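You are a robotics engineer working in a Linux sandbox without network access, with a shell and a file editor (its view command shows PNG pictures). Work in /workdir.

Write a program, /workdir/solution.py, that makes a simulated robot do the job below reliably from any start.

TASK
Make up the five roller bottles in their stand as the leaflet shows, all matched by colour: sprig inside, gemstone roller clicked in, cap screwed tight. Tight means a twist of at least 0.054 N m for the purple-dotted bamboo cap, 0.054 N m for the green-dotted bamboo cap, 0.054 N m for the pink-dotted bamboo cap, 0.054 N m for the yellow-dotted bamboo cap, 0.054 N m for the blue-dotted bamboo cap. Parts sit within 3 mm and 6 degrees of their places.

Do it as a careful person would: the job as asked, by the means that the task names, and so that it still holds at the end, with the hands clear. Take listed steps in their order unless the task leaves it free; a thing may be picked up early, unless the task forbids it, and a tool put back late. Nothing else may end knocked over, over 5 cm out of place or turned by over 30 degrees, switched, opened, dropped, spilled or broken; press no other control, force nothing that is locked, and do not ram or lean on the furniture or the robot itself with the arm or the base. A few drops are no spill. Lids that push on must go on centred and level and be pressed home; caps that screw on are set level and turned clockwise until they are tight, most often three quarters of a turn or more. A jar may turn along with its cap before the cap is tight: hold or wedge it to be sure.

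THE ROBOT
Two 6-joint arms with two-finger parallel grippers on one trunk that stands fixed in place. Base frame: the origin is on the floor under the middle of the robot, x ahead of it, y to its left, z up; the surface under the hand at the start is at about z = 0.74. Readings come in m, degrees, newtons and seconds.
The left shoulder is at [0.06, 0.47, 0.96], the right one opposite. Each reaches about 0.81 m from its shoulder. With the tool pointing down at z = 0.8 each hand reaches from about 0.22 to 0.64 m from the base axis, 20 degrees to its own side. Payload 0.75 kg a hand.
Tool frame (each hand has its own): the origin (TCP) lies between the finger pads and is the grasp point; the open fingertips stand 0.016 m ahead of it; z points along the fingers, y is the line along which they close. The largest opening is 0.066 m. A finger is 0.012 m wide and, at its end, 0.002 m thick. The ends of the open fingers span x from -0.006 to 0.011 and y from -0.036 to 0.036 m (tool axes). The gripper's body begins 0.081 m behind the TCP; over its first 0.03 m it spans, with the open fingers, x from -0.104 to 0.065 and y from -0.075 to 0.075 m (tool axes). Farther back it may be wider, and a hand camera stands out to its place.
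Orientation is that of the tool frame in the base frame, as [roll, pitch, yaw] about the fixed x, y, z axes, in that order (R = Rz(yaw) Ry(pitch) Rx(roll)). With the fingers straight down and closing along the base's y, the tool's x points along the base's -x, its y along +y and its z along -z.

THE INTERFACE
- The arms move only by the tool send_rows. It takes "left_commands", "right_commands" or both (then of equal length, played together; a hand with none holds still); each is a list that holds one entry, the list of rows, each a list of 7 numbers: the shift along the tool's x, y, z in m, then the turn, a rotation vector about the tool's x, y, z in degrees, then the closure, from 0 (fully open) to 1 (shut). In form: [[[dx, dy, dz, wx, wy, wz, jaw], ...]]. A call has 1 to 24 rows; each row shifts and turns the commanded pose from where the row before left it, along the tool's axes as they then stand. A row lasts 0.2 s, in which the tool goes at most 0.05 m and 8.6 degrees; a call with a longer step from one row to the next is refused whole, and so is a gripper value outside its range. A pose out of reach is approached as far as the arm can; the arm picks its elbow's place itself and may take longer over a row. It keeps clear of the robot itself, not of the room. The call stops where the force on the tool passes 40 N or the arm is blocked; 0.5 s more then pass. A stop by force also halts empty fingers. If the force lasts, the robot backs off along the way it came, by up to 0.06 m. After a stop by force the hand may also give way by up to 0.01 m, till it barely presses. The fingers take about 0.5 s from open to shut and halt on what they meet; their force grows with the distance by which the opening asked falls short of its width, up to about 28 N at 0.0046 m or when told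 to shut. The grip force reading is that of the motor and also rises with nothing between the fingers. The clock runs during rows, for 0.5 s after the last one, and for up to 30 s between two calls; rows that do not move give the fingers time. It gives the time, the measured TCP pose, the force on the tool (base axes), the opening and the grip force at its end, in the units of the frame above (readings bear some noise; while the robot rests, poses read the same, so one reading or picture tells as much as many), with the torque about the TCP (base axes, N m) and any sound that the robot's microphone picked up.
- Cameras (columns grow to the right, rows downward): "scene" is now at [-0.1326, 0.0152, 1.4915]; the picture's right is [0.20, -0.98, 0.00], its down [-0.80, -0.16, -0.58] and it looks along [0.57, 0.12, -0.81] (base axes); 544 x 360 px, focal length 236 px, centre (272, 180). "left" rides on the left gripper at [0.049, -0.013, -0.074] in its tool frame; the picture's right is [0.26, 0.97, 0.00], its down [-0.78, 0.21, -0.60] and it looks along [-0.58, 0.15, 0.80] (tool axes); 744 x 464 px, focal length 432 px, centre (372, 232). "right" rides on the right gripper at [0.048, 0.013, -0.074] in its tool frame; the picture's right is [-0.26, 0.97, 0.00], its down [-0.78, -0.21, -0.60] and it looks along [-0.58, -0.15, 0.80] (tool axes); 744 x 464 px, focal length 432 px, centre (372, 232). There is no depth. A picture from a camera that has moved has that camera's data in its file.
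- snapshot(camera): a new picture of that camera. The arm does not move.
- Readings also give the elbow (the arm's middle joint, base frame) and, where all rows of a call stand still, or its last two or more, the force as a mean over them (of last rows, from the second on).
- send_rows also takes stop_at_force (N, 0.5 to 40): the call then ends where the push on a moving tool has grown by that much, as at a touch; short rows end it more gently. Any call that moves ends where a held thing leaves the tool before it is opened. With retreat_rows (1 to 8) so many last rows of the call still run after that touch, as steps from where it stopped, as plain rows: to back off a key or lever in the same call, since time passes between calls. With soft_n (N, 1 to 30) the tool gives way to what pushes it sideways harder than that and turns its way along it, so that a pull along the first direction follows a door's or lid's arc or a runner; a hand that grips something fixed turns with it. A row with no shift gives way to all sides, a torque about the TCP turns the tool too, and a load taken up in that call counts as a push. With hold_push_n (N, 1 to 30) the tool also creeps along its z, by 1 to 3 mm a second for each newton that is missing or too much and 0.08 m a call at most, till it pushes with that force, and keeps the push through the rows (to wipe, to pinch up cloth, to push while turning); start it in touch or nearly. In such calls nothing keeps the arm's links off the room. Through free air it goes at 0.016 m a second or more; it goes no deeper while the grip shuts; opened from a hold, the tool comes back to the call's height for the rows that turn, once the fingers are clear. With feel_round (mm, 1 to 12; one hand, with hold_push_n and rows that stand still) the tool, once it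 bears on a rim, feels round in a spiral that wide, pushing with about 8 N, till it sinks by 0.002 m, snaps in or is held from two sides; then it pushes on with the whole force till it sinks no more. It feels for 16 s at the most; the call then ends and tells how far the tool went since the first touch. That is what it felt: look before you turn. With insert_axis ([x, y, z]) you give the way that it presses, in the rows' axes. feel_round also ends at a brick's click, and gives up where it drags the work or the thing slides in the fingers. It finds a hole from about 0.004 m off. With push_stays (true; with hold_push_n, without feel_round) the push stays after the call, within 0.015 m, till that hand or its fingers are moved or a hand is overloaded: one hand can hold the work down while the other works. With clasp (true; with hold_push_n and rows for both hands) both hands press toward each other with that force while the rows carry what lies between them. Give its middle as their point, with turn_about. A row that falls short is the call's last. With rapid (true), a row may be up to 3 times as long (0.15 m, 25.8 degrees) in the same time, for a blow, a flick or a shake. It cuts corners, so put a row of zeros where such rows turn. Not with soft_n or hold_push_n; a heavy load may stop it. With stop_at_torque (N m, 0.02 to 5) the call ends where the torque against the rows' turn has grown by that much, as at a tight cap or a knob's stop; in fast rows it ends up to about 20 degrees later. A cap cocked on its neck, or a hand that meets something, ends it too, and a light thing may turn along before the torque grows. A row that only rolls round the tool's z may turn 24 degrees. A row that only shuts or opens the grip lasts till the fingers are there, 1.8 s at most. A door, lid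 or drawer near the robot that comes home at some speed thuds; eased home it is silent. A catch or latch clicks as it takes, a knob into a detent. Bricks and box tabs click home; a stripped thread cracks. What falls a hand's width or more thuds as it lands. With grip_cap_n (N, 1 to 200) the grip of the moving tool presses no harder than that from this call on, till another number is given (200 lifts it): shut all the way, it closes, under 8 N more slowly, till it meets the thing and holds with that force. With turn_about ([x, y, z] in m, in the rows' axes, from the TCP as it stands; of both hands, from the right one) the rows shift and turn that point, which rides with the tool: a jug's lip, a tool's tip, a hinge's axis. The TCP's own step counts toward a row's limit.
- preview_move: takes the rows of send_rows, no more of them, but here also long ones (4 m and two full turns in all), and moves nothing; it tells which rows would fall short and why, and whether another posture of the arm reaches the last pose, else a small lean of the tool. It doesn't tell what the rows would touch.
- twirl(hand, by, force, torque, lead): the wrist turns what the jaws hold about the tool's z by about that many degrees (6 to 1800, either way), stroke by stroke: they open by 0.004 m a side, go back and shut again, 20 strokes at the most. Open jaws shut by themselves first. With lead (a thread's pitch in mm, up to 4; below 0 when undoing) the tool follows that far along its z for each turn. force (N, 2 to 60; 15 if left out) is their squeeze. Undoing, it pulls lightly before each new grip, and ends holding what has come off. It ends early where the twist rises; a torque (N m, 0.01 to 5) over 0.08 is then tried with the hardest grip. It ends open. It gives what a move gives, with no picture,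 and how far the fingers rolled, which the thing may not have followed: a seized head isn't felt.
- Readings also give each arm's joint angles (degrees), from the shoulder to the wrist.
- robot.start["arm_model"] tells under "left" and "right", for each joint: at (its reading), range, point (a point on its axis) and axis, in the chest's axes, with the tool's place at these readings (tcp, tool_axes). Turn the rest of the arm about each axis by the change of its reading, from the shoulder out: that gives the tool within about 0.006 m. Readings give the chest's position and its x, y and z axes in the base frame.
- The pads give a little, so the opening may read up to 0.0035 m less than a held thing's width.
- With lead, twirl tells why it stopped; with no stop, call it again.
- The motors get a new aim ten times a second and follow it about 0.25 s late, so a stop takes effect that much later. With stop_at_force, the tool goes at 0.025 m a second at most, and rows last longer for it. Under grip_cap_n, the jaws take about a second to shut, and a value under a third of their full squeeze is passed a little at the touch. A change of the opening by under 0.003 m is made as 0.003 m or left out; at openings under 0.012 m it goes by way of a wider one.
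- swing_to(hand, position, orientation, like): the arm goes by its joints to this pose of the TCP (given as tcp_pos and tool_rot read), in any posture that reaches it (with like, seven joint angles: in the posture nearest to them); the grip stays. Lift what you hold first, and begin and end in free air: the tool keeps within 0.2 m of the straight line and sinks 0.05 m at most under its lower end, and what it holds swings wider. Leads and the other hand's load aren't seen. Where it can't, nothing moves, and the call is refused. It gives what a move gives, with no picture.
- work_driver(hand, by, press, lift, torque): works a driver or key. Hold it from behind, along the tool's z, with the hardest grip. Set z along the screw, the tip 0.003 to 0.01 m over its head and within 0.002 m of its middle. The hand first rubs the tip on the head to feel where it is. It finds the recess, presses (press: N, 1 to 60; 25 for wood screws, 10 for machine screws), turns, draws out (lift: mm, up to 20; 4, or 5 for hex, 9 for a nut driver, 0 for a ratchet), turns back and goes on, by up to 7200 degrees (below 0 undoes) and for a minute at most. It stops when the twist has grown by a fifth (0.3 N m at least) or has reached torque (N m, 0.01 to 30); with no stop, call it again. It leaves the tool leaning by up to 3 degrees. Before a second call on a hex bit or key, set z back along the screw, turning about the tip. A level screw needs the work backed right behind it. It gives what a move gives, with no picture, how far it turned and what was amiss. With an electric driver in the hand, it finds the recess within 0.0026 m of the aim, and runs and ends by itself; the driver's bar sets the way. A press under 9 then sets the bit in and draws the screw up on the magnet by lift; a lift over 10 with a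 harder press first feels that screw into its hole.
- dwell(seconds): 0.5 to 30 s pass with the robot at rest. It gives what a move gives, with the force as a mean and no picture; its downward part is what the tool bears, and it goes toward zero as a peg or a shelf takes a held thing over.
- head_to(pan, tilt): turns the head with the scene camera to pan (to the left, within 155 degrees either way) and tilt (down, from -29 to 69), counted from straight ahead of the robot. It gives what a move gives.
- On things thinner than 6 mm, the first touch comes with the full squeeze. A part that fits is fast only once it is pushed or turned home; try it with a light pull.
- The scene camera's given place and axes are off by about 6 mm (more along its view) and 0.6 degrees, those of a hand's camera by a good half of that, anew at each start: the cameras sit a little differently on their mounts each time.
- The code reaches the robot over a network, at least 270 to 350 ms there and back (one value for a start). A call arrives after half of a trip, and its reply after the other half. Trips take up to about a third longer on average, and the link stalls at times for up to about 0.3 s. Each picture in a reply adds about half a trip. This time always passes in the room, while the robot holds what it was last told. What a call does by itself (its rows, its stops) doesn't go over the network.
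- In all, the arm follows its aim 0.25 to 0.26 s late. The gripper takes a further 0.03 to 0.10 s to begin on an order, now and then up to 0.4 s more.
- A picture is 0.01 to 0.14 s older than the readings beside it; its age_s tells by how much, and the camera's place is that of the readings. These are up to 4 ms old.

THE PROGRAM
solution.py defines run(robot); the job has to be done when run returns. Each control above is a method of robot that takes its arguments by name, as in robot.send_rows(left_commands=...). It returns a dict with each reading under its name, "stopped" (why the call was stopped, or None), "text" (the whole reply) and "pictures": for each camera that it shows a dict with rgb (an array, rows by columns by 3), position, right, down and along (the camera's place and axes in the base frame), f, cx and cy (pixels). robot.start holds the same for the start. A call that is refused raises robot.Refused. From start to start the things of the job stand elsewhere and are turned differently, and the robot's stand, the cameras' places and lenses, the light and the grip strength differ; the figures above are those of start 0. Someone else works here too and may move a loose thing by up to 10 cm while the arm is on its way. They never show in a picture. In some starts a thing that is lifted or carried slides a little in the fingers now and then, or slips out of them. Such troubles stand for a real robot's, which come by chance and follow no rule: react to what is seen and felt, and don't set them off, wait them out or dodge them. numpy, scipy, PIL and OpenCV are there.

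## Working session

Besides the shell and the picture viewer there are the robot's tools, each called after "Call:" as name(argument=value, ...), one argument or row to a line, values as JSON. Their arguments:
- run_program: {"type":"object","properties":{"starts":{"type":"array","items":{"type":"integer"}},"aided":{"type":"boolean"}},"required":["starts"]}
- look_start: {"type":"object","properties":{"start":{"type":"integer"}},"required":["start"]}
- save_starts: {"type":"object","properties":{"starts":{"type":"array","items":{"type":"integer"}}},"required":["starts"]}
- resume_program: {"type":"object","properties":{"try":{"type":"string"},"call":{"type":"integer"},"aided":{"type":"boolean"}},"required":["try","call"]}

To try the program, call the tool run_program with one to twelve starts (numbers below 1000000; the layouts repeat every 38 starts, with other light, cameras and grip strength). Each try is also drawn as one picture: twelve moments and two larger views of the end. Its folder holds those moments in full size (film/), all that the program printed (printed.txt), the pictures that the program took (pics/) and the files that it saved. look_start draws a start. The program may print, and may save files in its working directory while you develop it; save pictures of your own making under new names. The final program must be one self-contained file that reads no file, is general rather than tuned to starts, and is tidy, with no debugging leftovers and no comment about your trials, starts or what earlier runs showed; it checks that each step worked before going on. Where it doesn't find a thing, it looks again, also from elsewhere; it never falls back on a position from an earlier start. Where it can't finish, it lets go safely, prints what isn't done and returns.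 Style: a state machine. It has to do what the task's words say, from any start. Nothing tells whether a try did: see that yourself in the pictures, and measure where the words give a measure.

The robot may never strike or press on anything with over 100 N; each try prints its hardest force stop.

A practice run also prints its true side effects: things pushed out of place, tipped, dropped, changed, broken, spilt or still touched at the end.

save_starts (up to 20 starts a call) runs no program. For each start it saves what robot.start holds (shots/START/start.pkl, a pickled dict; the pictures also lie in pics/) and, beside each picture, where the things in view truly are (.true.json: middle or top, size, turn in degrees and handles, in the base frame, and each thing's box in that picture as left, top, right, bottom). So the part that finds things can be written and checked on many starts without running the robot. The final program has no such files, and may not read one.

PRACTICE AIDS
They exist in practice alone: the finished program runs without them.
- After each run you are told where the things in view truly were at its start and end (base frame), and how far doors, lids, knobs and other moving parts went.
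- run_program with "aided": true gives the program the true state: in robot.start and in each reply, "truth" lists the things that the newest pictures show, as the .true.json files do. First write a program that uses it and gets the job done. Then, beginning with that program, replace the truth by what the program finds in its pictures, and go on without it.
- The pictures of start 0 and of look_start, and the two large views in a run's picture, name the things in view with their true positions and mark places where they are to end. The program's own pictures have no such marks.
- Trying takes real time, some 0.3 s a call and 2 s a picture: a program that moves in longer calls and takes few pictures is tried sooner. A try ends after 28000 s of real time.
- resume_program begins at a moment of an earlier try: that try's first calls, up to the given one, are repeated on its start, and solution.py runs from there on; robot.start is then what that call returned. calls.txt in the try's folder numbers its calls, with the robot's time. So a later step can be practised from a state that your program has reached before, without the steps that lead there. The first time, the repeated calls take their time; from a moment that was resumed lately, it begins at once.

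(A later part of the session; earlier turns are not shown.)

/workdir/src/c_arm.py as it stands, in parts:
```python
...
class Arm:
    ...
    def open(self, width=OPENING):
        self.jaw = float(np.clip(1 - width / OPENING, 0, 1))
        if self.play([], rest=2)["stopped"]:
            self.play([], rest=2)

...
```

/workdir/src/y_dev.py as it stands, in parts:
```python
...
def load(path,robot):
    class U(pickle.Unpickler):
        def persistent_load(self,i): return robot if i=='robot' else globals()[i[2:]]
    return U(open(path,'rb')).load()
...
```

Call:
run_program(
  starts=[2280,2283,2286,2289,2292,2295,2298,2301,2304,2307,2310,2313],
  aided=false,
)

```text
start 2280: the program ran to its end; ended at 2664 s after 1560 calls; force stops 0; side effects: none; picture: runs/050_start2280/film.png
truly, at the start (base frame, m): lavender roller bottle middle [0.364, 0.353, 0.784], turned 82.0 degrees; lavender sprig middle [0.35, 0.229, 0.78], turned -90.0 degrees; rosemary roller bottle middle [0.614, 0.228, 0.784], turned 82.0 degrees; heather roller bottle middle [0.529, 0.145, 0.793], turned 61.0 degrees; goldenrod roller bottle middle [0.408, 0.192, 0.793], turned 128.0 degrees; goldenrod sprig middle [0.35, 0.265, 0.78], turned -90.0 degrees; cornflower roller bottle middle [0.561, 0.19, 0.793], turned 174.0 degrees; purple-dotted bamboo cap middle [0.482, -0.181, 0.761], turned -63.0 degrees; green-dotted bamboo cap middle [0.492, -0.277, 0.761], turned 45.0 degrees; pink-dotted bamboo cap middle [0.408, -0.273, 0.761], turned -25.0 degrees; citrine roller ball middle [0.322, -0.178, 0.756], turned -151.0 degrees; yellow-dotted bamboo cap middle [0.547, -0.211, 0.761], turned 98.0 degrees; blue-dotted bamboo cap middle [0.39, -0.175, 0.761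], turned -153.0 degrees; roller bottle stand middle [0.465, -0.015, 0.763], turned -90.0 degrees; blue work board middle [0.425, -0.015, 0.753], turned -90.0 degrees; roller bottle leaflet middle [0.719, -0.039, 0.873], turned -93.0 degrees
truly, at the end (base frame, m): lavender roller bottle middle [0.467, 0.078, 0.799], turned -109.0 degrees; lavender sprig middle [0.468, 0.078, 0.79], turned 109.0 degrees; rosemary roller bottle middle [0.467, 0.032, 0.799], turned 6.0 degrees; rosemary sprig middle [0.467, 0.03, 0.79], turned 70.0 degrees; heather roller bottle middle [0.467, -0.013, 0.799], turned -20.0 degrees; heather sprig middle [0.468, -0.013, 0.79], turned -22.0 degrees; goldenrod roller bottle middle [0.467, -0.059, 0.799], turned -77.0 degrees; goldenrod sprig middle [0.467, -0.059, 0.789], turned 70.0 degrees; cornflower roller bottle middle [0.467, -0.106, 0.799], turned 151.0 degrees; purple-dotted bamboo cap middle [0.467, 0.078, 0.846], turned -49.0 degrees; green-dotted bamboo cap middle [0.467, 0.032, 0.846], turned -23.0 degrees; pink-dotted bamboo cap middle [0.467, -0.013, 0.846], turned -50.0 degrees; yellow-dotted bamboo cap middle [0.467, -0.059, 0.846], turned -58.0 degrees; blue-dotted bamboo cap middle [0.467, -0.106, 0.846], turned -73.0 degrees; candle cup middle [0.53, 0.445, 0.766], turned -90.0 degrees; cream candle middle [0.52, 0.598, 0.799], turned -90.0 degrees
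All five bottles are made up.

start 2283: the program ran to its end; ended at 3000 s after 1838 calls; force stops 0; side effects: none; picture: runs/050_start2283/film.png
truly, at the start (base frame, m): lavender roller bottle middle [0.442, 0.253, 0.793], turned 170.0 degrees; lavender sprig middle [0.4, 0.179, 0.78], turned -90.0 degrees; rosemary roller bottle middle [0.559, 0.224, 0.793], turned -109.0 degrees; rosemary sprig middle [0.4, 0.071, 0.78], turned -90.0 degrees; heather roller bottle middle [0.607, 0.097, 0.793], turned 148.0 degrees; heather sprig middle [0.4, 0.143, 0.78], turned -90.0 degrees; goldenrod roller bottle middle [0.443, 0.119, 0.793], turned -111.0 degrees; goldenrod sprig middle [0.4, 0.215, 0.78], turned -90.0 degrees; cornflower roller bottle middle [0.598, 0.144, 0.793], turned -45.0 degrees; cornflower sprig middle [0.4, 0.107, 0.78], turned -90.0 degrees; amethyst roller ball middle [0.314, -0.097, 0.747], turned -166.0 degrees; purple-dotted bamboo cap middle [0.58, -0.219, 0.76], turned 27.0 degrees; jade roller ball middle [0.321, -0.03, 0.747], turned 111.0 degrees; green-dotted bamboo cap middle [0.553, -0.322, 0.761], turned 6.0 degrees; rose quartz roller ball middle [0.663, -0.306, 0.747], turned -45.0 degrees; pink-dotted bamboo cap middle [0.501, -0.358, 0.761], turned -59.0 degrees
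truly, at the end (base frame, m): lavender roller bottle middle [0.518, 0.026, 0.799], turned -132.0 degrees; lavender sprig middle [0.518, 0.025, 0.789], turned -7.0 degrees; rosemary roller bottle middle [0.517, -0.02, 0.799], turned -107.0 degrees; rosemary sprig middle [0.518, -0.019, 0.789], turned -161.0 degrees; heather roller bottle middle [0.517, -0.066, 0.799], turned 98.0 degrees; goldenrod roller bottle middle [0.517, -0.112, 0.799], turned 134.0 degrees; goldenrod sprig middle [0.517, -0.112, 0.789], turned -93.0 degrees; cornflower roller bottle middle [0.518, -0.158, 0.799], turned -169.0 degrees; cornflower sprig middle [0.517, -0.157, 0.79], turned -85.0 degrees; purple-dotted bamboo cap middle [0.518, 0.026, 0.846], turned -89.0 degrees; green-dotted bamboo cap middle [0.518, -0.02, 0.846], turned -49.0 degrees; rose quartz roller ball middle [0.517, -0.066, 0.846], turned 170.0 degrees; pink-dotted bamboo cap middle [0.517, -0.066, 0.846], turned 6.0 degrees; yellow-dotted bamboo cap middle [0.517, -0.112, 0.846], turned 0.0 degrees; blue-dotted bamboo cap middle [0.518, -0.158, 0.846], turned -17.0 degrees; cream candle middle [0.57, 0.548, 0.799], turned -90.0 degrees
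pick (purple roller): the fingers didn't get round the part
pick (pink roller): the fingers didn't get round the part
All five bottles are made up.

start 2286: the program ran to its end; ended at 3073 s after 1851 calls; force stops 0; side effects: none; picture: runs/050_start2286/film.png
truly, at the start (base frame, m): lavender roller bottle middle [0.385, 0.274, 0.793], turned -144.0 degrees; lavender sprig middle [0.35, 0.229, 0.78], turned -90.0 degrees; rosemary roller bottle middle [0.496, 0.287, 0.793], turned 131.0 degrees; rosemary sprig middle [0.35, 0.121, 0.78], turned -90.0 degrees; heather roller bottle middle [0.546, 0.135, 0.793], turned -1.0 degrees; heather sprig middle [0.35, 0.193, 0.78], turned -90.0 degrees; goldenrod roller bottle middle [0.455, 0.156, 0.793], turned 101.0 degrees; goldenrod sprig middle [0.35, 0.265, 0.78], turned -90.0 degrees; cornflower roller bottle middle [0.52, 0.205, 0.793], turned -66.0 degrees; cornflower sprig middle [0.35, 0.157, 0.78], turned -90.0 degrees; amethyst roller ball middle [0.344, 0.081, 0.756], turned -124.0 degrees; purple-dotted bamboo cap middle [0.522, -0.191, 0.76], turned -13.0 degrees; green-dotted bamboo cap middle [0.604, -0.361, 0.752], turned 159.0 degrees; rose quartz roller ball middle [0.409, -0.039, 0.756], turned -162.0 degrees; pink-dotted bamboo cap middle [0.419, -0.288, 0.761], turned -33.0 degrees; citrine roller ball middle [0.447, -0.366, 0.747], turned 169.0 degrees
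truly, at the end (base frame, m): lavender roller bottle middle [0.467, 0.079, 0.799], turned -86.0 degrees; lavender sprig middle [0.467, 0.079, 0.789], turned 57.0 degrees; rosemary roller bottle middle [0.466, 0.033, 0.799], turned 166.0 degrees; rosemary sprig middle [0.466, 0.031, 0.79], turned 68.0 degrees; heather roller bottle middle [0.466, -0.012, 0.799], turned -79.0 degrees; heather sprig middle [0.466, -0.012, 0.789], turned -120.0 degrees; goldenrod roller bottle middle [0.467, -0.058, 0.799], turned 103.0 degrees; goldenrod sprig middle [0.467, -0.058, 0.789], turned -116.0 degrees; cornflower roller bottle middle [0.465, -0.104, 0.799], turned -62.0 degrees; purple-dotted bamboo cap middle [0.467, 0.079, 0.846], turned -49.0 degrees; green-dotted bamboo cap middle [0.466, 0.033, 0.846], turned -152.0 degrees; pink-dotted bamboo cap middle [0.466, -0.012, 0.846], turned -70.0 degrees; yellow-dotted bamboo cap middle [0.467, -0.058, 0.846], turned -85.0 degrees; blue-dotted bamboo cap middle [0.465, -0.104, 0.846], turned -100.0 degrees; candle cup middle [0.53, 0.445, 0.766], turned -90.0 degrees; cream candle middle [0.52, 0.598, 0.799], turned -90.0 degrees
insert (yellow cap): it doesn't go in
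All five bottles are made up.

start 2289: the program ran to its end; ended at 4205 s after 2288 calls; force stops 0; side effects: none; picture: runs/050_start2289/film.png
truly, at the start (base frame, m): lavender roller bottle middle [0.389, 0.427, 0.793], turned 5.0 degrees; rosemary roller bottle middle [0.432, 0.513, 0.751], turned 180.0 degrees; heather roller bottle middle [0.485, 0.261, 0.793], turned 4.0 degrees; goldenrod roller bottle middle [0.381, 0.305, 0.793], turned 39.0 degrees; cornflower roller bottle middle [0.498, 0.335, 0.793], turned 66.0 degrees; amethyst roller ball middle [0.41, -0.009, 0.756], turned 41.0 degrees; purple-dotted bamboo cap middle [0.481, -0.058, 0.761], turned -86.0 degrees; jade roller ball middle [0.271, -0.216, 0.747], turned -153.0 degrees; green-dotted bamboo cap middle [0.474, -0.209, 0.755], turned -112.0 degrees; rose quartz roller ball middle [0.54, -0.017, 0.747], turned -28.0 degrees; pink-dotted bamboo cap middle [0.396, -0.148, 0.761], turned -44.0 degrees; citrine roller ball middle [0.358, 0.06, 0.756], turned -112.0 degrees; yellow-dotted bamboo cap middle [0.453, -0.134, 0.761], turned -12.0 degrees; lapis roller ball middle [0.558, -0.15, 0.747], turned 24.0 degrees; blue-dotted bamboo cap middle [0.406, -0.095, 0.761], turned -14.0 degrees; blue work board middle [0.375, 0.135, 0.753], turned -90.0 degrees
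truly, at the end (base frame, m): lavender roller bottle middle [0.416, 0.231, 0.799], turned -75.0 degrees; rosemary roller bottle middle [0.416, 0.185, 0.799], turned -136.0 degrees; heather roller bottle middle [0.416, 0.139, 0.799], turned -77.0 degrees; heather sprig middle [0.416, 0.138, 0.79], turned -69.0 degrees; goldenrod roller bottle middle [0.416, 0.093, 0.799], turned 75.0 degrees; goldenrod sprig middle [0.416, 0.091, 0.79], turned -84.0 degrees; cornflower roller bottle middle [0.416, 0.045, 0.799], turned 105.0 degrees; cornflower sprig middle [0.415, 0.047, 0.79], turned -32.0 degrees; purple-dotted bamboo cap middle [0.416, 0.231, 0.846], turned 168.0 degrees; green-dotted bamboo cap middle [0.416, 0.185, 0.846], turned -135.0 degrees; pink-dotted bamboo cap middle [0.416, 0.139, 0.846], turned 159.0 degrees; yellow-dotted bamboo cap middle [0.416, 0.093, 0.846], turned -72.0 degrees; blue-dotted bamboo cap middle [0.416, 0.045, 0.846], turned -3.0 degrees; candle cup middle [0.48, 0.595, 0.766], turned -90.0 degrees; candle cup middle [0.56, 0.595, 0.766], turned -90.0 degrees; drip dish middle [0.48, 0.67, 0.756], turned -90.0 degrees
pick (yellow roller): it isn't where it was
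plan (yellow roller): there is no way to take it
All five bottles are made up.

start 2292: the program ran to its end; ended at 2885 s after 1772 calls; force stops 0; side effects: none; picture: runs/050_start2292/film.png
truly, at the start (base frame, m): lavender roller bottle middle [0.445, 0.335, 0.793], turned -110.0 degrees; lavender sprig middle [0.35, 0.329, 0.78], turned -90.0 degrees; rosemary roller bottle middle [0.481, 0.398, 0.793], turned 6.0 degrees; heather roller bottle middle [0.548, 0.218, 0.793], turned -100.0 degrees; goldenrod roller bottle middle [0.427, 0.282, 0.793], turned 49.0 degrees; goldenrod sprig middle [0.35, 0.365, 0.78], turned -90.0 degrees; cornflower roller bottle middle [0.554, 0.336, 0.793], turned -168.0 degrees; purple-dotted bamboo cap middle [0.492, -0.084, 0.76], turned 59.0 degrees; green-dotted bamboo cap middle [0.514, -0.212, 0.761], turned 90.0 degrees; pink-dotted bamboo cap middle [0.439, -0.214, 0.761], turned -55.0 degrees; citrine roller ball middle [0.585, -0.19, 0.747], turned 178.0 degrees; yellow-dotted bamboo cap middle [0.492, -0.151, 0.761], turned 50.0 degrees; lapis roller ball middle [0.577, -0.127, 0.747], turned 23.0 degrees; blue-dotted bamboo cap middle [0.39, -0.134, 0.761], turned 7.0 degrees; blue work board middle [0.425, 0.085, 0.753], turned -90.0 degrees; roller bottle stand middle [0.465, 0.085, 0.763], turned -90.0 degrees
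truly, at the end (base frame, m): lavender roller bottle middle [0.466, 0.177, 0.799], turned 44.0 degrees; rosemary roller bottle middle [0.465, 0.131, 0.799], turned 161.0 degrees; rosemary sprig middle [0.464, 0.132, 0.79], turned 123.0 degrees; heather roller bottle middle [0.465, 0.084, 0.799], turned -166.0 degrees; heather sprig middle [0.465, 0.084, 0.789], turned 115.0 degrees; goldenrod roller bottle middle [0.464, 0.038, 0.799], turned -138.0 degrees; goldenrod sprig middle [0.464, 0.037, 0.789], turned 99.0 degrees; cornflower roller bottle middle [0.465, -0.007, 0.799], turned 98.0 degrees; cornflower sprig middle [0.465, -0.007, 0.789], turned 61.0 degrees; purple-dotted bamboo cap middle [0.466, 0.177, 0.846], turned 161.0 degrees; green-dotted bamboo cap middle [0.465, 0.131, 0.846], turned 168.0 degrees; pink-dotted bamboo cap middle [0.465, 0.084, 0.846], turned -51.0 degrees; yellow-dotted bamboo cap middle [0.464, 0.038, 0.846], turned -48.0 degrees; blue-dotted bamboo cap middle [0.465, -0.007, 0.846], turned -82.0 degrees; candle cup middle [0.53, 0.545, 0.766], turned -90.0 degrees; drip dish middle [0.53, 0.62, 0.756], turned -90.0 degrees
pick (purple cap): the fingers didn't get round the part
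All five bottles are made up.

start 2295: the program ran to its end; ended at 3120 s after 1788 calls; force stops 0; side effects: none; picture: runs/050_start2295/film.png
truly, at the start (base frame, m): lavender roller bottle middle [0.422, 0.179, 0.793], turned -64.0 degrees; lavender sprig middle [0.35, 0.129, 0.78], turned -90.0 degrees; rosemary roller bottle middle [0.54, 0.18, 0.793], turned 56.0 degrees; rosemary sprig middle [0.35, 0.021, 0.78], turned -90.0 degrees; heather roller bottle middle [0.498, 0.033, 0.793], turned 2.0 degrees; heather sprig middle [0.35, 0.093, 0.78], turned -90.0 degrees; goldenrod roller bottle middle [0.44, 0.075, 0.793], turned -77.0 degrees; goldenrod sprig middle [0.35, 0.165, 0.78], turned -90.0 degrees; cornflower roller bottle middle [0.52, 0.105, 0.793], turned -66.0 degrees; cornflower sprig middle [0.35, 0.057, 0.78], turned -90.0 degrees; purple-dotted bamboo cap middle [0.496, -0.296, 0.761], turned -152.0 degrees; green-dotted bamboo cap middle [0.555, -0.454, 0.752], turned 36.0 degrees; rose quartz roller ball middle [0.391, -0.077, 0.756], turned -167.0 degrees; pink-dotted bamboo cap middle [0.422, -0.419, 0.761], turned 104.0 degrees; citrine roller ball middle [0.402, -0.283, 0.756], turned -123.0 degrees; yellow-dotted bamboo cap middle [0.557, -0.375, 0.76], turned -48.0 degrees
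truly, at the end (base frame, m): rosemary roller bottle middle [0.466, -0.07, 0.799], turned 43.0 degrees; rosemary sprig middle [0.466, -0.068, 0.79], turned 173.0 degrees; heather roller bottle middle [0.466, -0.116, 0.799], turned -135.0 degrees; heather sprig middle [0.465, -0.116, 0.789], turned -171.0 degrees; goldenrod roller bottle middle [0.465, -0.162, 0.799], turned -52.0 degrees; cornflower roller bottle middle [0.465, -0.209, 0.799], turned -136.0 degrees; cornflower sprig middle [0.464, -0.209, 0.789], turned 154.0 degrees; purple-dotted bamboo cap middle [0.468, -0.024, 0.846], turned -66.0 degrees; green-dotted bamboo cap middle [0.466, -0.07, 0.846], turned 67.0 degrees; rose quartz roller ball middle [0.466, -0.116, 0.846], turned -151.0 degrees; pink-dotted bamboo cap middle [0.466, -0.116, 0.846], turned 126.0 degrees; yellow-dotted bamboo cap middle [0.465, -0.162, 0.846], turned 98.0 degrees; blue-dotted bamboo cap middle [0.465, -0.209, 0.846], turned 63.0 degrees; cream candle middle [0.52, 0.498, 0.799], turned -90.0 degrees; green candle middle [0.52, 0.543, 0.799], turned -90.0 degrees; pink candle middle [0.52, 0.588, 0.799], turned -90.0 degrees
pick (blue bottle): the fingers didn't get round the part
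All five bottles are made up.

start 2298: the program ran to its end; ended at 3514 s after 2002 calls; force stops 0; side effects: none; picture: runs/050_start2298/film.png
truly, at the start (base frame, m): lavender roller bottle middle [0.449, 0.306, 0.752], turned 4.0 degrees; lavender sprig middle [0.4, 0.179, 0.78], turned -90.0 degrees; rosemary roller bottle middle [0.605, 0.199, 0.793], turned -101.0 degrees; rosemary sprig middle [0.4, 0.071, 0.78], turned -90.0 degrees; heather roller bottle middle [0.587, 0.074, 0.793], turned -72.0 degrees; heather sprig middle [0.4, 0.143, 0.78], turned -90.0 degrees; goldenrod roller bottle middle [0.458, 0.153, 0.793], turned -126.0 degrees; goldenrod sprig middle [0.4, 0.215, 0.78], turned -90.0 degrees; cornflower roller bottle middle [0.574, 0.126, 0.793], turned 96.0 degrees; cornflower sprig middle [0.4, 0.107, 0.78], turned -90.0 degrees; purple-dotted bamboo cap middle [0.597, -0.209, 0.76], turned -5.0 degrees; jade roller ball middle [0.351, -0.107, 0.756], turned 180.0 degrees; green-dotted bamboo cap middle [0.569, -0.351, 0.761], turned 94.0 degrees; rose quartz roller ball middle [0.444, 0.025, 0.756], turned 46.0 degrees; pink-dotted bamboo cap middle [0.436, -0.339, 0.761], turned 80.0 degrees; yellow-dotted bamboo cap middle [0.534, -0.26, 0.761], turned 57.0 degrees
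truly, at the end (base frame, m): lavender roller bottle middle [0.517, 0.028, 0.799], turned 133.0 degrees; lavender sprig middle [0.516, 0.03, 0.79], turned 142.0 degrees; rosemary roller bottle middle [0.516, -0.017, 0.799], turned -169.0 degrees; rosemary sprig middle [0.516, -0.019, 0.79], turned 36.0 degrees; heather roller bottle middle [0.515, -0.063, 0.799], turned 162.0 degrees; goldenrod roller bottle middle [0.514, -0.109, 0.799], turned -76.0 degrees; goldenrod sprig middle [0.514, -0.109, 0.789], turned -68.0 degrees; cornflower roller bottle middle [0.514, -0.155, 0.799], turned 12.0 degrees; cornflower sprig middle [0.514, -0.156, 0.789], turned -179.0 degrees; purple-dotted bamboo cap middle [0.517, 0.028, 0.846], turned -11.0 degrees; green-dotted bamboo cap middle [0.516, -0.017, 0.846], turned -33.0 degrees; pink-dotted bamboo cap middle [0.515, -0.063, 0.846], turned -32.0 degrees; yellow-dotted bamboo cap middle [0.514, -0.109, 0.846], turned -14.0 degrees; blue-dotted bamboo cap middle [0.514, -0.155, 0.846], turned 33.0 degrees; cream candle middle [0.57, 0.548, 0.799], turned -90.0 degrees; candle cup middle [0.58, 0.395, 0.766], turned -90.0 degrees
set_down (blue bottle): stopped in row 3 (left hand): the held thing left the tool; the commanded pose is now the measured one
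insert (yellow sprig): it slipped out of the fingers
set_down (yellow sprig): it slipped out of the fingers
All five bottles are made up.

start 2301: the program ran to its end; ended at 3096 s after 1760 calls; force stops 0; side effects: none; picture: runs/050_start2301/film.png
truly, at the start (base frame, m): lavender roller bottle middle [0.51, 0.417, 0.784], turned -10.0 degrees; lavender sprig middle [0.4, 0.279, 0.78], turned -90.0 degrees; rosemary roller bottle middle [0.586, 0.305, 0.793], turned -95.0 degrees; rosemary sprig middle [0.4, 0.171, 0.78], turned -90.0 degrees; heather roller bottle middle [0.592, 0.176, 0.793], turned -116.0 degrees; heather sprig middle [0.4, 0.243, 0.78], turned -90.0 degrees; goldenrod roller bottle middle [0.481, 0.208, 0.793], turned 103.0 degrees; goldenrod sprig middle [0.4, 0.315, 0.78], turned -90.0 degrees; cornflower roller bottle middle [0.57, 0.255, 0.793], turned -66.0 degrees; cornflower sprig middle [0.4, 0.207, 0.78], turned -90.0 degrees; purple-dotted bamboo cap middle [0.595, -0.132, 0.761], turned -69.0 degrees; jade roller ball middle [0.395, -0.007, 0.756], turned -158.0 degrees; green-dotted bamboo cap middle [0.565, -0.24, 0.764], turned -90.0 degrees; rose quartz roller ball middle [0.457, 0.069, 0.756], turned -92.0 degrees; pink-dotted bamboo cap middle [0.46, -0.175, 0.761], turned -13.0 degrees; citrine roller ball middle [0.347, -0.098, 0.756], turned 142.0 degrees
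truly, at the end (base frame, m): lavender roller bottle middle [0.519, 0.129, 0.799], turned 15.0 degrees; lavender sprig middle [0.519, 0.128, 0.789], turned 40.0 degrees; rosemary roller bottle middle [0.519, 0.083, 0.799], turned -152.0 degrees; rosemary sprig middle [0.519, 0.083, 0.79], turned 13.0 degrees; heather roller bottle middle [0.518, 0.037, 0.799], turned -168.0 degrees; heather sprig middle [0.518, 0.038, 0.79], turned -133.0 degrees; goldenrod roller bottle middle [0.518, -0.008, 0.799], turned 153.0 degrees; goldenrod sprig middle [0.519, -0.009, 0.79], turned -68.0 degrees; cornflower roller bottle middle [0.517, -0.054, 0.799], turned -50.0 degrees; cornflower sprig middle [0.518, -0.054, 0.789], turned -28.0 degrees; purple-dotted bamboo cap middle [0.519, 0.129, 0.846], turned -156.0 degrees; green-dotted bamboo cap middle [0.519, 0.083, 0.846], turned -4.0 degrees; pink-dotted bamboo cap middle [0.518, 0.037, 0.846], turned -40.0 degrees; yellow-dotted bamboo cap middle [0.518, -0.008, 0.846], turned -12.0 degrees; blue-dotted bamboo cap middle [0.517, -0.054, 0.846], turned 2.0 degrees; candle cup middle [0.58, 0.495, 0.766], turned -90.0 degrees
pick (green sprig): the fingers didn't get hold of it
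pick (green sprig): the fingers didn't get hold of it
All five bottles are made up.

start 2304: the program ran to its end; ended at 3529 s after 2057 calls; force stops 0; side effects: none; picture: runs/050_start2304/film.png
truly, at the start (base frame, m): lavender roller bottle middle [0.455, 0.354, 0.793], turned -152.0 degrees; lavender sprig middle [0.4, 0.279, 0.78], turned -90.0 degrees; rosemary roller bottle middle [0.561, 0.348, 0.793], turned 86.0 degrees; rosemary sprig middle [0.4, 0.171, 0.78], turned -90.0 degrees; heather roller bottle middle [0.595, 0.206, 0.793], turned 111.0 degrees; heather sprig middle [0.4, 0.243, 0.78], turned -90.0 degrees; goldenrod roller bottle middle [0.519, 0.238, 0.793], turned -24.0 degrees; goldenrod sprig middle [0.4, 0.315, 0.78], turned -90.0 degrees; cornflower roller bottle middle [0.587, 0.273, 0.793], turned 155.0 degrees; cornflower sprig middle [0.4, 0.207, 0.78], turned -90.0 degrees; purple-dotted bamboo cap middle [0.56, -0.13, 0.764], turned -90.0 degrees; jade roller ball middle [0.456, -0.007, 0.756], turned -75.0 degrees; green-dotted bamboo cap middle [0.541, -0.274, 0.761], turned 100.0 degrees; pink-dotted bamboo cap middle [0.434, -0.175, 0.761], turned -131.0 degrees; citrine roller ball middle [0.462, -0.245, 0.756], turned -38.0 degrees; yellow-dotted bamboo cap middle [0.57, -0.185, 0.764], turned -90.0 degrees
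truly, at the end (base frame, m): lavender roller bottle middle [0.519, 0.126, 0.799], turned -31.0 degrees; lavender sprig middle [0.519, 0.129, 0.79], turned 50.0 degrees; rosemary roller bottle middle [0.518, 0.08, 0.799], turned 10.0 degrees; rosemary sprig middle [0.517, 0.081, 0.789], turned -149.0 degrees; heather roller bottle middle [0.517, 0.034, 0.799], turned 60.0 degrees; heather sprig middle [0.515, 0.035, 0.79], turned -38.0 degrees; goldenrod roller bottle middle [0.516, -0.011, 0.799], turned 161.0 degrees; goldenrod sprig middle [0.518, -0.012, 0.79], turned 70.0 degrees; cornflower roller bottle middle [0.515, -0.057, 0.799], turned 101.0 degrees; cornflower sprig middle [0.515, -0.057, 0.789], turned 105.0 degrees; purple-dotted bamboo cap middle [0.519, 0.126, 0.846], turned -81.0 degrees; green-dotted bamboo cap middle [0.518, 0.08, 0.846], turned -93.0 degrees; pink-dotted bamboo cap middle [0.517, 0.034, 0.846], turned -82.0 degrees; yellow-dotted bamboo cap middle [0.516, -0.011, 0.846], turned -23.0 degrees; blue-dotted bamboo cap middle [0.515, -0.057, 0.846], turned -21.0 degrees; candle cup middle [0.58, 0.495, 0.766], turned -90.0 degrees
pick (purple bottle): the fingers didn't get hold of it
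insert (pink roller): it doesn't go in
insert (blue roller): stopped in row 1 (right hand): the held thing left the tool; the commanded pose is now the measured one
All five bottles are made up.

start 2307: the program ran to its end; ended at 2737 s after 1719 calls; force stops 0; side effects: none; picture: runs/050_start2307/film.png
truly, at the start (base frame, m): lavender roller bottle middle [0.526, 0.322, 0.793], turned 168.0 degrees; lavender sprig middle [0.4, 0.329, 0.78], turned -90.0 degrees; rosemary roller bottle middle [0.565, 0.36, 0.793], turned -99.0 degrees; rosemary sprig middle [0.4, 0.221, 0.78], turned -90.0 degrees; heather roller bottle middle [0.601, 0.172, 0.793], turned -125.0 degrees; heather sprig middle [0.4, 0.293, 0.78], turned -90.0 degrees; goldenrod roller bottle middle [0.443, 0.237, 0.793], turned -76.0 degrees; goldenrod sprig middle [0.4, 0.365, 0.78], turned -90.0 degrees; cornflower roller bottle middle [0.574, 0.274, 0.793], turned 82.0 degrees; cornflower sprig middle [0.4, 0.257, 0.78], turned -90.0 degrees; purple-dotted bamboo cap middle [0.585, -0.091, 0.76], turned -56.0 degrees; green-dotted bamboo cap middle [0.57, -0.256, 0.751], turned -121.0 degrees; pink-dotted bamboo cap middle [0.535, -0.272, 0.752], turned -16.0 degrees; citrine roller ball middle [0.435, -0.2, 0.756], turned -177.0 degrees; yellow-dotted bamboo cap middle [0.597, -0.174, 0.761], turned 105.0 degrees; lapis roller ball middle [0.5, -0.149, 0.756], turned -170.0 degrees
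truly, at the end (base frame, m): lavender roller bottle middle [0.521, 0.179, 0.799], turned 106.0 degrees; rosemary roller bottle middle [0.52, 0.133, 0.799], turned -163.0 degrees; rosemary sprig middle [0.52, 0.132, 0.79], turned 84.0 degrees; heather roller bottle middle [0.521, 0.088, 0.799], turned 168.0 degrees; heather sprig middle [0.522, 0.088, 0.79], turned 37.0 degrees; goldenrod roller bottle middle [0.522, 0.041, 0.799], turned -16.0 degrees; goldenrod sprig middle [0.521, 0.042, 0.79], turned -127.0 degrees; cornflower roller bottle middle [0.523, -0.004, 0.799], turned 39.0 degrees; cornflower sprig middle [0.522, -0.004, 0.789], turned -172.0 degrees; purple-dotted bamboo cap middle [0.521, 0.179, 0.846], turned -161.0 degrees; green-dotted bamboo cap middle [0.52, 0.133, 0.846], turned -117.0 degrees; pink-dotted bamboo cap middle [0.521, 0.088, 0.846], turned -144.0 degrees; yellow-dotted bamboo cap middle [0.522, 0.041, 0.846], turned -106.0 degrees; blue-dotted bamboo cap middle [0.523, -0.004, 0.846], turned -36.0 degrees; candle cup middle [0.58, 0.545, 0.766], turned -90.0 degrees
All five bottles are made up.

start 2310: the program ran to its end; ended at 2875 s after 1640 calls; force stops 0; side effects: none; picture: runs/050_start2310/film.png
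truly, at the start (base frame, m): lavender roller bottle middle [0.455, 0.326, 0.793], turned 161.0 degrees; rosemary roller bottle middle [0.531, 0.374, 0.793], turned 162.0 degrees; heather roller bottle middle [0.551, 0.209, 0.793], turned -144.0 degrees; goldenrod roller bottle middle [0.446, 0.243, 0.793], turned 83.0 degrees; cornflower roller bottle middle [0.52, 0.305, 0.793], turned -66.0 degrees; amethyst roller ball middle [0.419, -0.14, 0.756], turned -32.0 degrees; purple-dotted bamboo cap middle [0.51, -0.08, 0.764], turned -90.0 degrees; jade roller ball middle [0.476, -0.099, 0.756], turned 16.0 degrees; green-dotted bamboo cap middle [0.512, -0.254, 0.752], turned 174.0 degrees; rose quartz roller ball middle [0.36, -0.265, 0.747], turned -132.0 degrees; pink-dotted bamboo cap middle [0.401, -0.21, 0.761], turned 52.0 degrees; yellow-dotted bamboo cap middle [0.555, -0.128, 0.761], turned 52.0 degrees; lapis roller ball middle [0.395, -0.083, 0.756], turned -86.0 degrees; blue-dotted bamboo cap middle [0.388, -0.12, 0.761], turned 100.0 degrees; roller bottle stand middle [0.465, 0.085, 0.763], turned -90.0 degrees; blue work board middle [0.425, 0.085, 0.753], turned -90.0 degrees
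truly, at the end (base frame, m): lavender roller bottle middle [0.466, 0.18, 0.799], turned -34.0 degrees; lavender sprig middle [0.466, 0.18, 0.789], turned -56.0 degrees; rosemary roller bottle middle [0.466, 0.134, 0.799], turned 75.0 degrees; rosemary sprig middle [0.466, 0.134, 0.79], turned 1.0 degrees; heather roller bottle middle [0.465, 0.086, 0.799], turned 163.0 degrees; heather sprig middle [0.467, 0.089, 0.79], turned 139.0 degrees; goldenrod roller bottle middle [0.466, 0.042, 0.799], turned -105.0 degrees; goldenrod sprig middle [0.467, 0.042, 0.79], turned 114.0 degrees; cornflower roller bottle middle [0.464, -0.005, 0.799], turned -142.0 degrees; cornflower sprig middle [0.464, -0.005, 0.789], turned 129.0 degrees; purple-dotted bamboo cap middle [0.466, 0.18, 0.846], turned 159.0 degrees; green-dotted bamboo cap middle [0.466, 0.134, 0.846], turned -163.0 degrees; pink-dotted bamboo cap middle [0.465, 0.086, 0.846], turned 50.0 degrees; yellow-dotted bamboo cap middle [0.466, 0.042, 0.846], turned -49.0 degrees; blue-dotted bamboo cap middle [0.464, -0.005, 0.846], turned -22.0 degrees; candle cup middle [0.53, 0.545, 0.766], turned -90.0 degrees
All five bottles are made up.

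start 2313: the program ran to its end; ended at 2706 s after 1606 calls; force stops 0; side effects: none; picture: runs/050_start2313/film.png
truly, at the start (base frame, m): lavender roller bottle middle [0.461, 0.16, 0.784], turned 149.0 degrees; rosemary roller bottle middle [0.484, 0.078, 0.793], turned 93.0 degrees; heather roller bottle middle [0.51, -0.05, 0.793], turned -88.0 degrees; goldenrod roller bottle middle [0.46, -0.006, 0.793], turned -25.0 degrees; cornflower roller bottle middle [0.52, 0.005, 0.793], turned -66.0 degrees; purple-dotted bamboo cap middle [0.544, -0.403, 0.761], turned -58.0 degrees; jade roller ball middle [0.399, -0.257, 0.756], turned -73.0 degrees; green-dotted bamboo cap middle [0.482, -0.51, 0.761], turned -21.0 degrees; pink-dotted bamboo cap middle [0.425, -0.459, 0.761], turned -66.0 degrees; citrine roller ball middle [0.393, -0.102, 0.756], turned -12.0 degrees; yellow-dotted bamboo cap middle [0.495, -0.436, 0.761], turned 3.0 degrees; blue-dotted bamboo cap middle [0.406, -0.36, 0.761], turned -56.0 degrees; roller bottle stand middle [0.465, -0.215, 0.763], turned -90.0 degrees; blue work board middle [0.425, -0.215, 0.753], turned -90.0 degrees; candle cup middle [0.53, 0.245, 0.766], turned -90.0 degrees; drip dish middle [0.53, 0.32, 0.756], turned -90.0 degrees
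truly, at the end (base frame, m): lavender roller bottle middle [0.467, -0.125, 0.799], turned -16.0 degrees; rosemary roller bottle middle [0.466, -0.173, 0.799], turned -106.0 degrees; rosemary sprig middle [0.466, -0.173, 0.789], turned -33.0 degrees; heather roller bottle middle [0.466, -0.218, 0.799], turned 74.0 degrees; goldenrod roller bottle middle [0.466, -0.264, 0.799], turned 145.0 degrees; goldenrod sprig middle [0.466, -0.263, 0.789], turned -150.0 degrees; cornflower roller bottle middle [0.466, -0.311, 0.799], turned 74.0 degrees; cornflower sprig middle [0.465, -0.311, 0.79], turned -140.0 degrees; amethyst roller ball middle [0.467, -0.125, 0.846], turned 96.0 degrees; purple-dotted bamboo cap middle [0.467, -0.125, 0.846], turned -145.0 degrees; jade roller ball middle [0.466, -0.173, 0.846], turned -148.0 degrees; green-dotted bamboo cap middle [0.466, -0.173, 0.846], turned 61.0 degrees; rose quartz roller ball middle [0.466, -0.218, 0.846], turned -103.0 degrees; pink-dotted bamboo cap middle [0.466, -0.218, 0.846], turned 6.0 degrees; citrine roller ball middle [0.466, -0.264, 0.846], turned -76.0 degrees; yellow-dotted bamboo cap middle [0.466, -0.264, 0.846], turned 102.0 degrees
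All five bottles are made up.
```

View /workdir/runs/050_start2298/film.png

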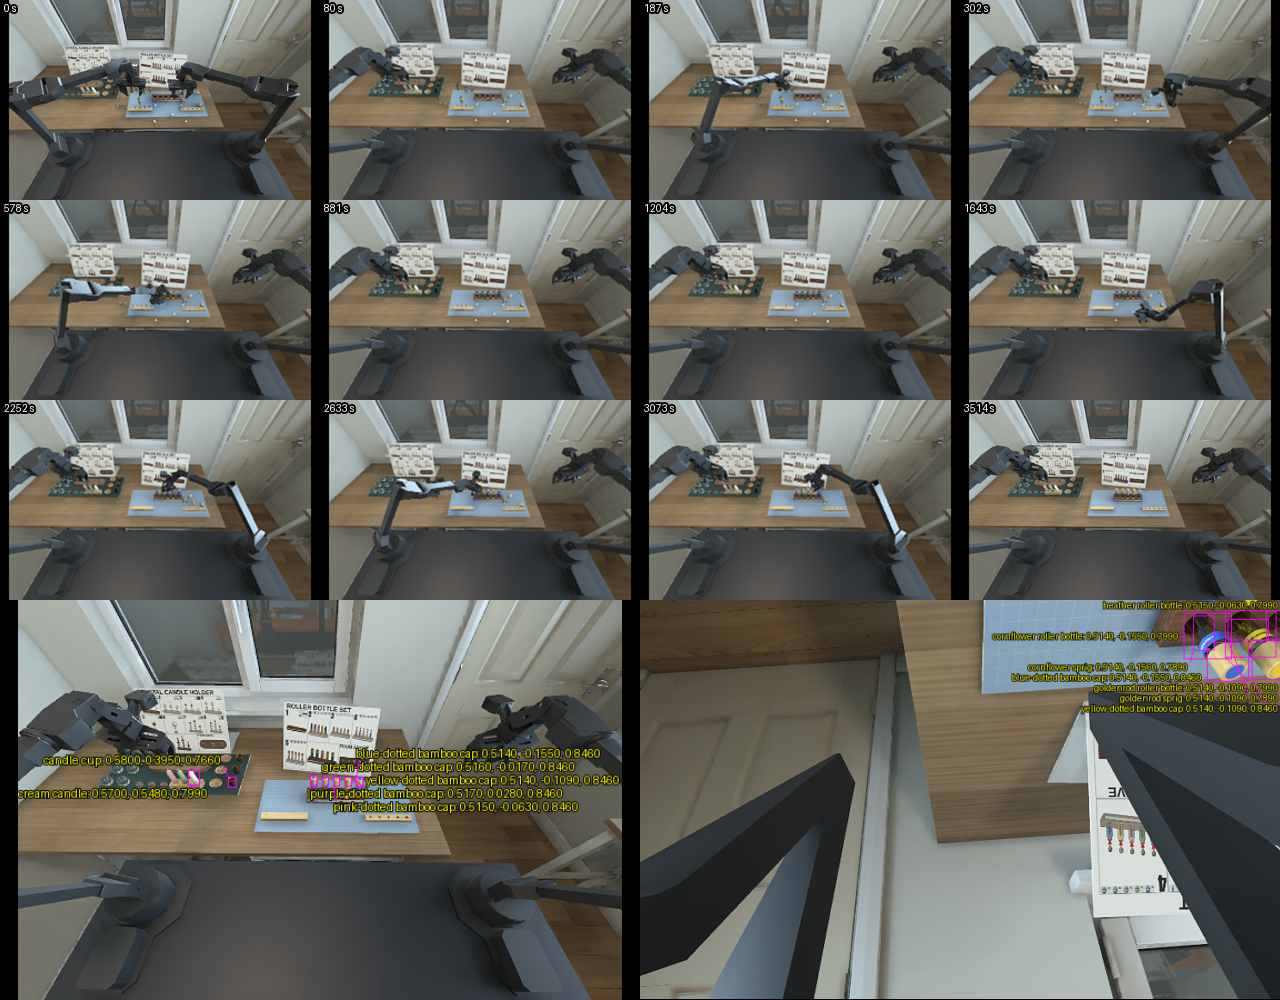

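```bash
cd /workdir; ls runs/050_start2298 runs/050_start2298/film; ls runs/050_start2298/pics | tail -12; df -h /workdir | tail -1; du -sh runs; head -5 runs/050_start2298/calls.txt | cut -c1-250
```

```text
runs/050_start2298:
calls.txt
film
film.png
pics
printed.txt
solution.py

runs/050_start2298/film:
00_0s.png
01_80s.png
02_187s.png
03_302s.png
04_578s.png
05_881s.png
06_1204s.png
07_1643s.png
08_2252s.png
09_2633s.png
10_3073s.png
11_3514s.png
945_right.json
945_right.png
948_right.json
948_right.png
966_right.json
966_right.png
980_right.json
980_right.png
987_right.json
987_right.png
999_right.json
999_right.png
/dev/vda        252G   15G   67G  18% /
13G	runs
1 1.8 s swing_to
2 3.7 s swing_to
3 5.0 s head_to
4 5.4 s snapshot
5 7.0 s send_rows
```

```bash
cd /workdir; cat > endv.py <<'E'
import sys,glob,os,json,cv2,numpy as np
tiles=[]
for d in sorted(glob.glob(f'runs/{sys.argv[1]}_start*')):
    fs=sorted(glob.glob(d+'/pics/*.png'),key=lambda f:int(os.path.basename(f).split('_')[0]))
    best=None
    for f in fs[-5:]:
        c=json.load(open(f[:-3]+'json'));c=c.get('camera',c) if isinstance(c.get('camera',c),dict) else c
        p,r,dn,al=(np.array(c[k]) for k in('position','right','down','along'))
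        t=p+al*((0.81-p[2])/al[2])
        rank=fs[-5:].index(f)
        im=cv2.imread(f)
        a,b=np.meshgrid(np.linspace(-0.14,0.14,420),np.linspace(0.075,-0.065,210))
        up=np.array([0.5,0,0.866])
        P=t+a[...,None]*np.array([0,-1,0])+b[...,None]*up-p
        uv=np.stack([P@r,P@dn],-1)/(P@al)[...,None]*c.get('f',432)+[372,232]
        tile=cv2.remap(im,uv.astype(np.float32),None,cv2.INTER_LINEAR)
        score=(tile.sum(-1)>40).mean()-0.12*abs(rank-2)
        if best is None or score>best[0]: best=(score,tile)
    cv2.putText(best[1],d.split('start')[1],(4,16),0,0.55,(0,0,255),2);tiles.append(best[1])
while len(tiles)%3: tiles.append(0*tiles[0])
cv2.imwrite('v/a.png',np.vstack([np.hstack(tiles[i:i+3]) for i in range(0,len(tiles),3)]))
E
cat runs/050_start2298/pics/999_right.json | head -c 600; python endv.py 050
```

```text
{"position": [0.5084, 0.0074, 0.9801], "right": [0.3453, -0.9136, -0.2145], "down": [-0.935, -0.3547, 0.0058], "along": [-0.0814, 0.1985, -0.9767], "f": 431.7, "cx": 372.0, "cy": 232.0, "age_s": 0.118}
```

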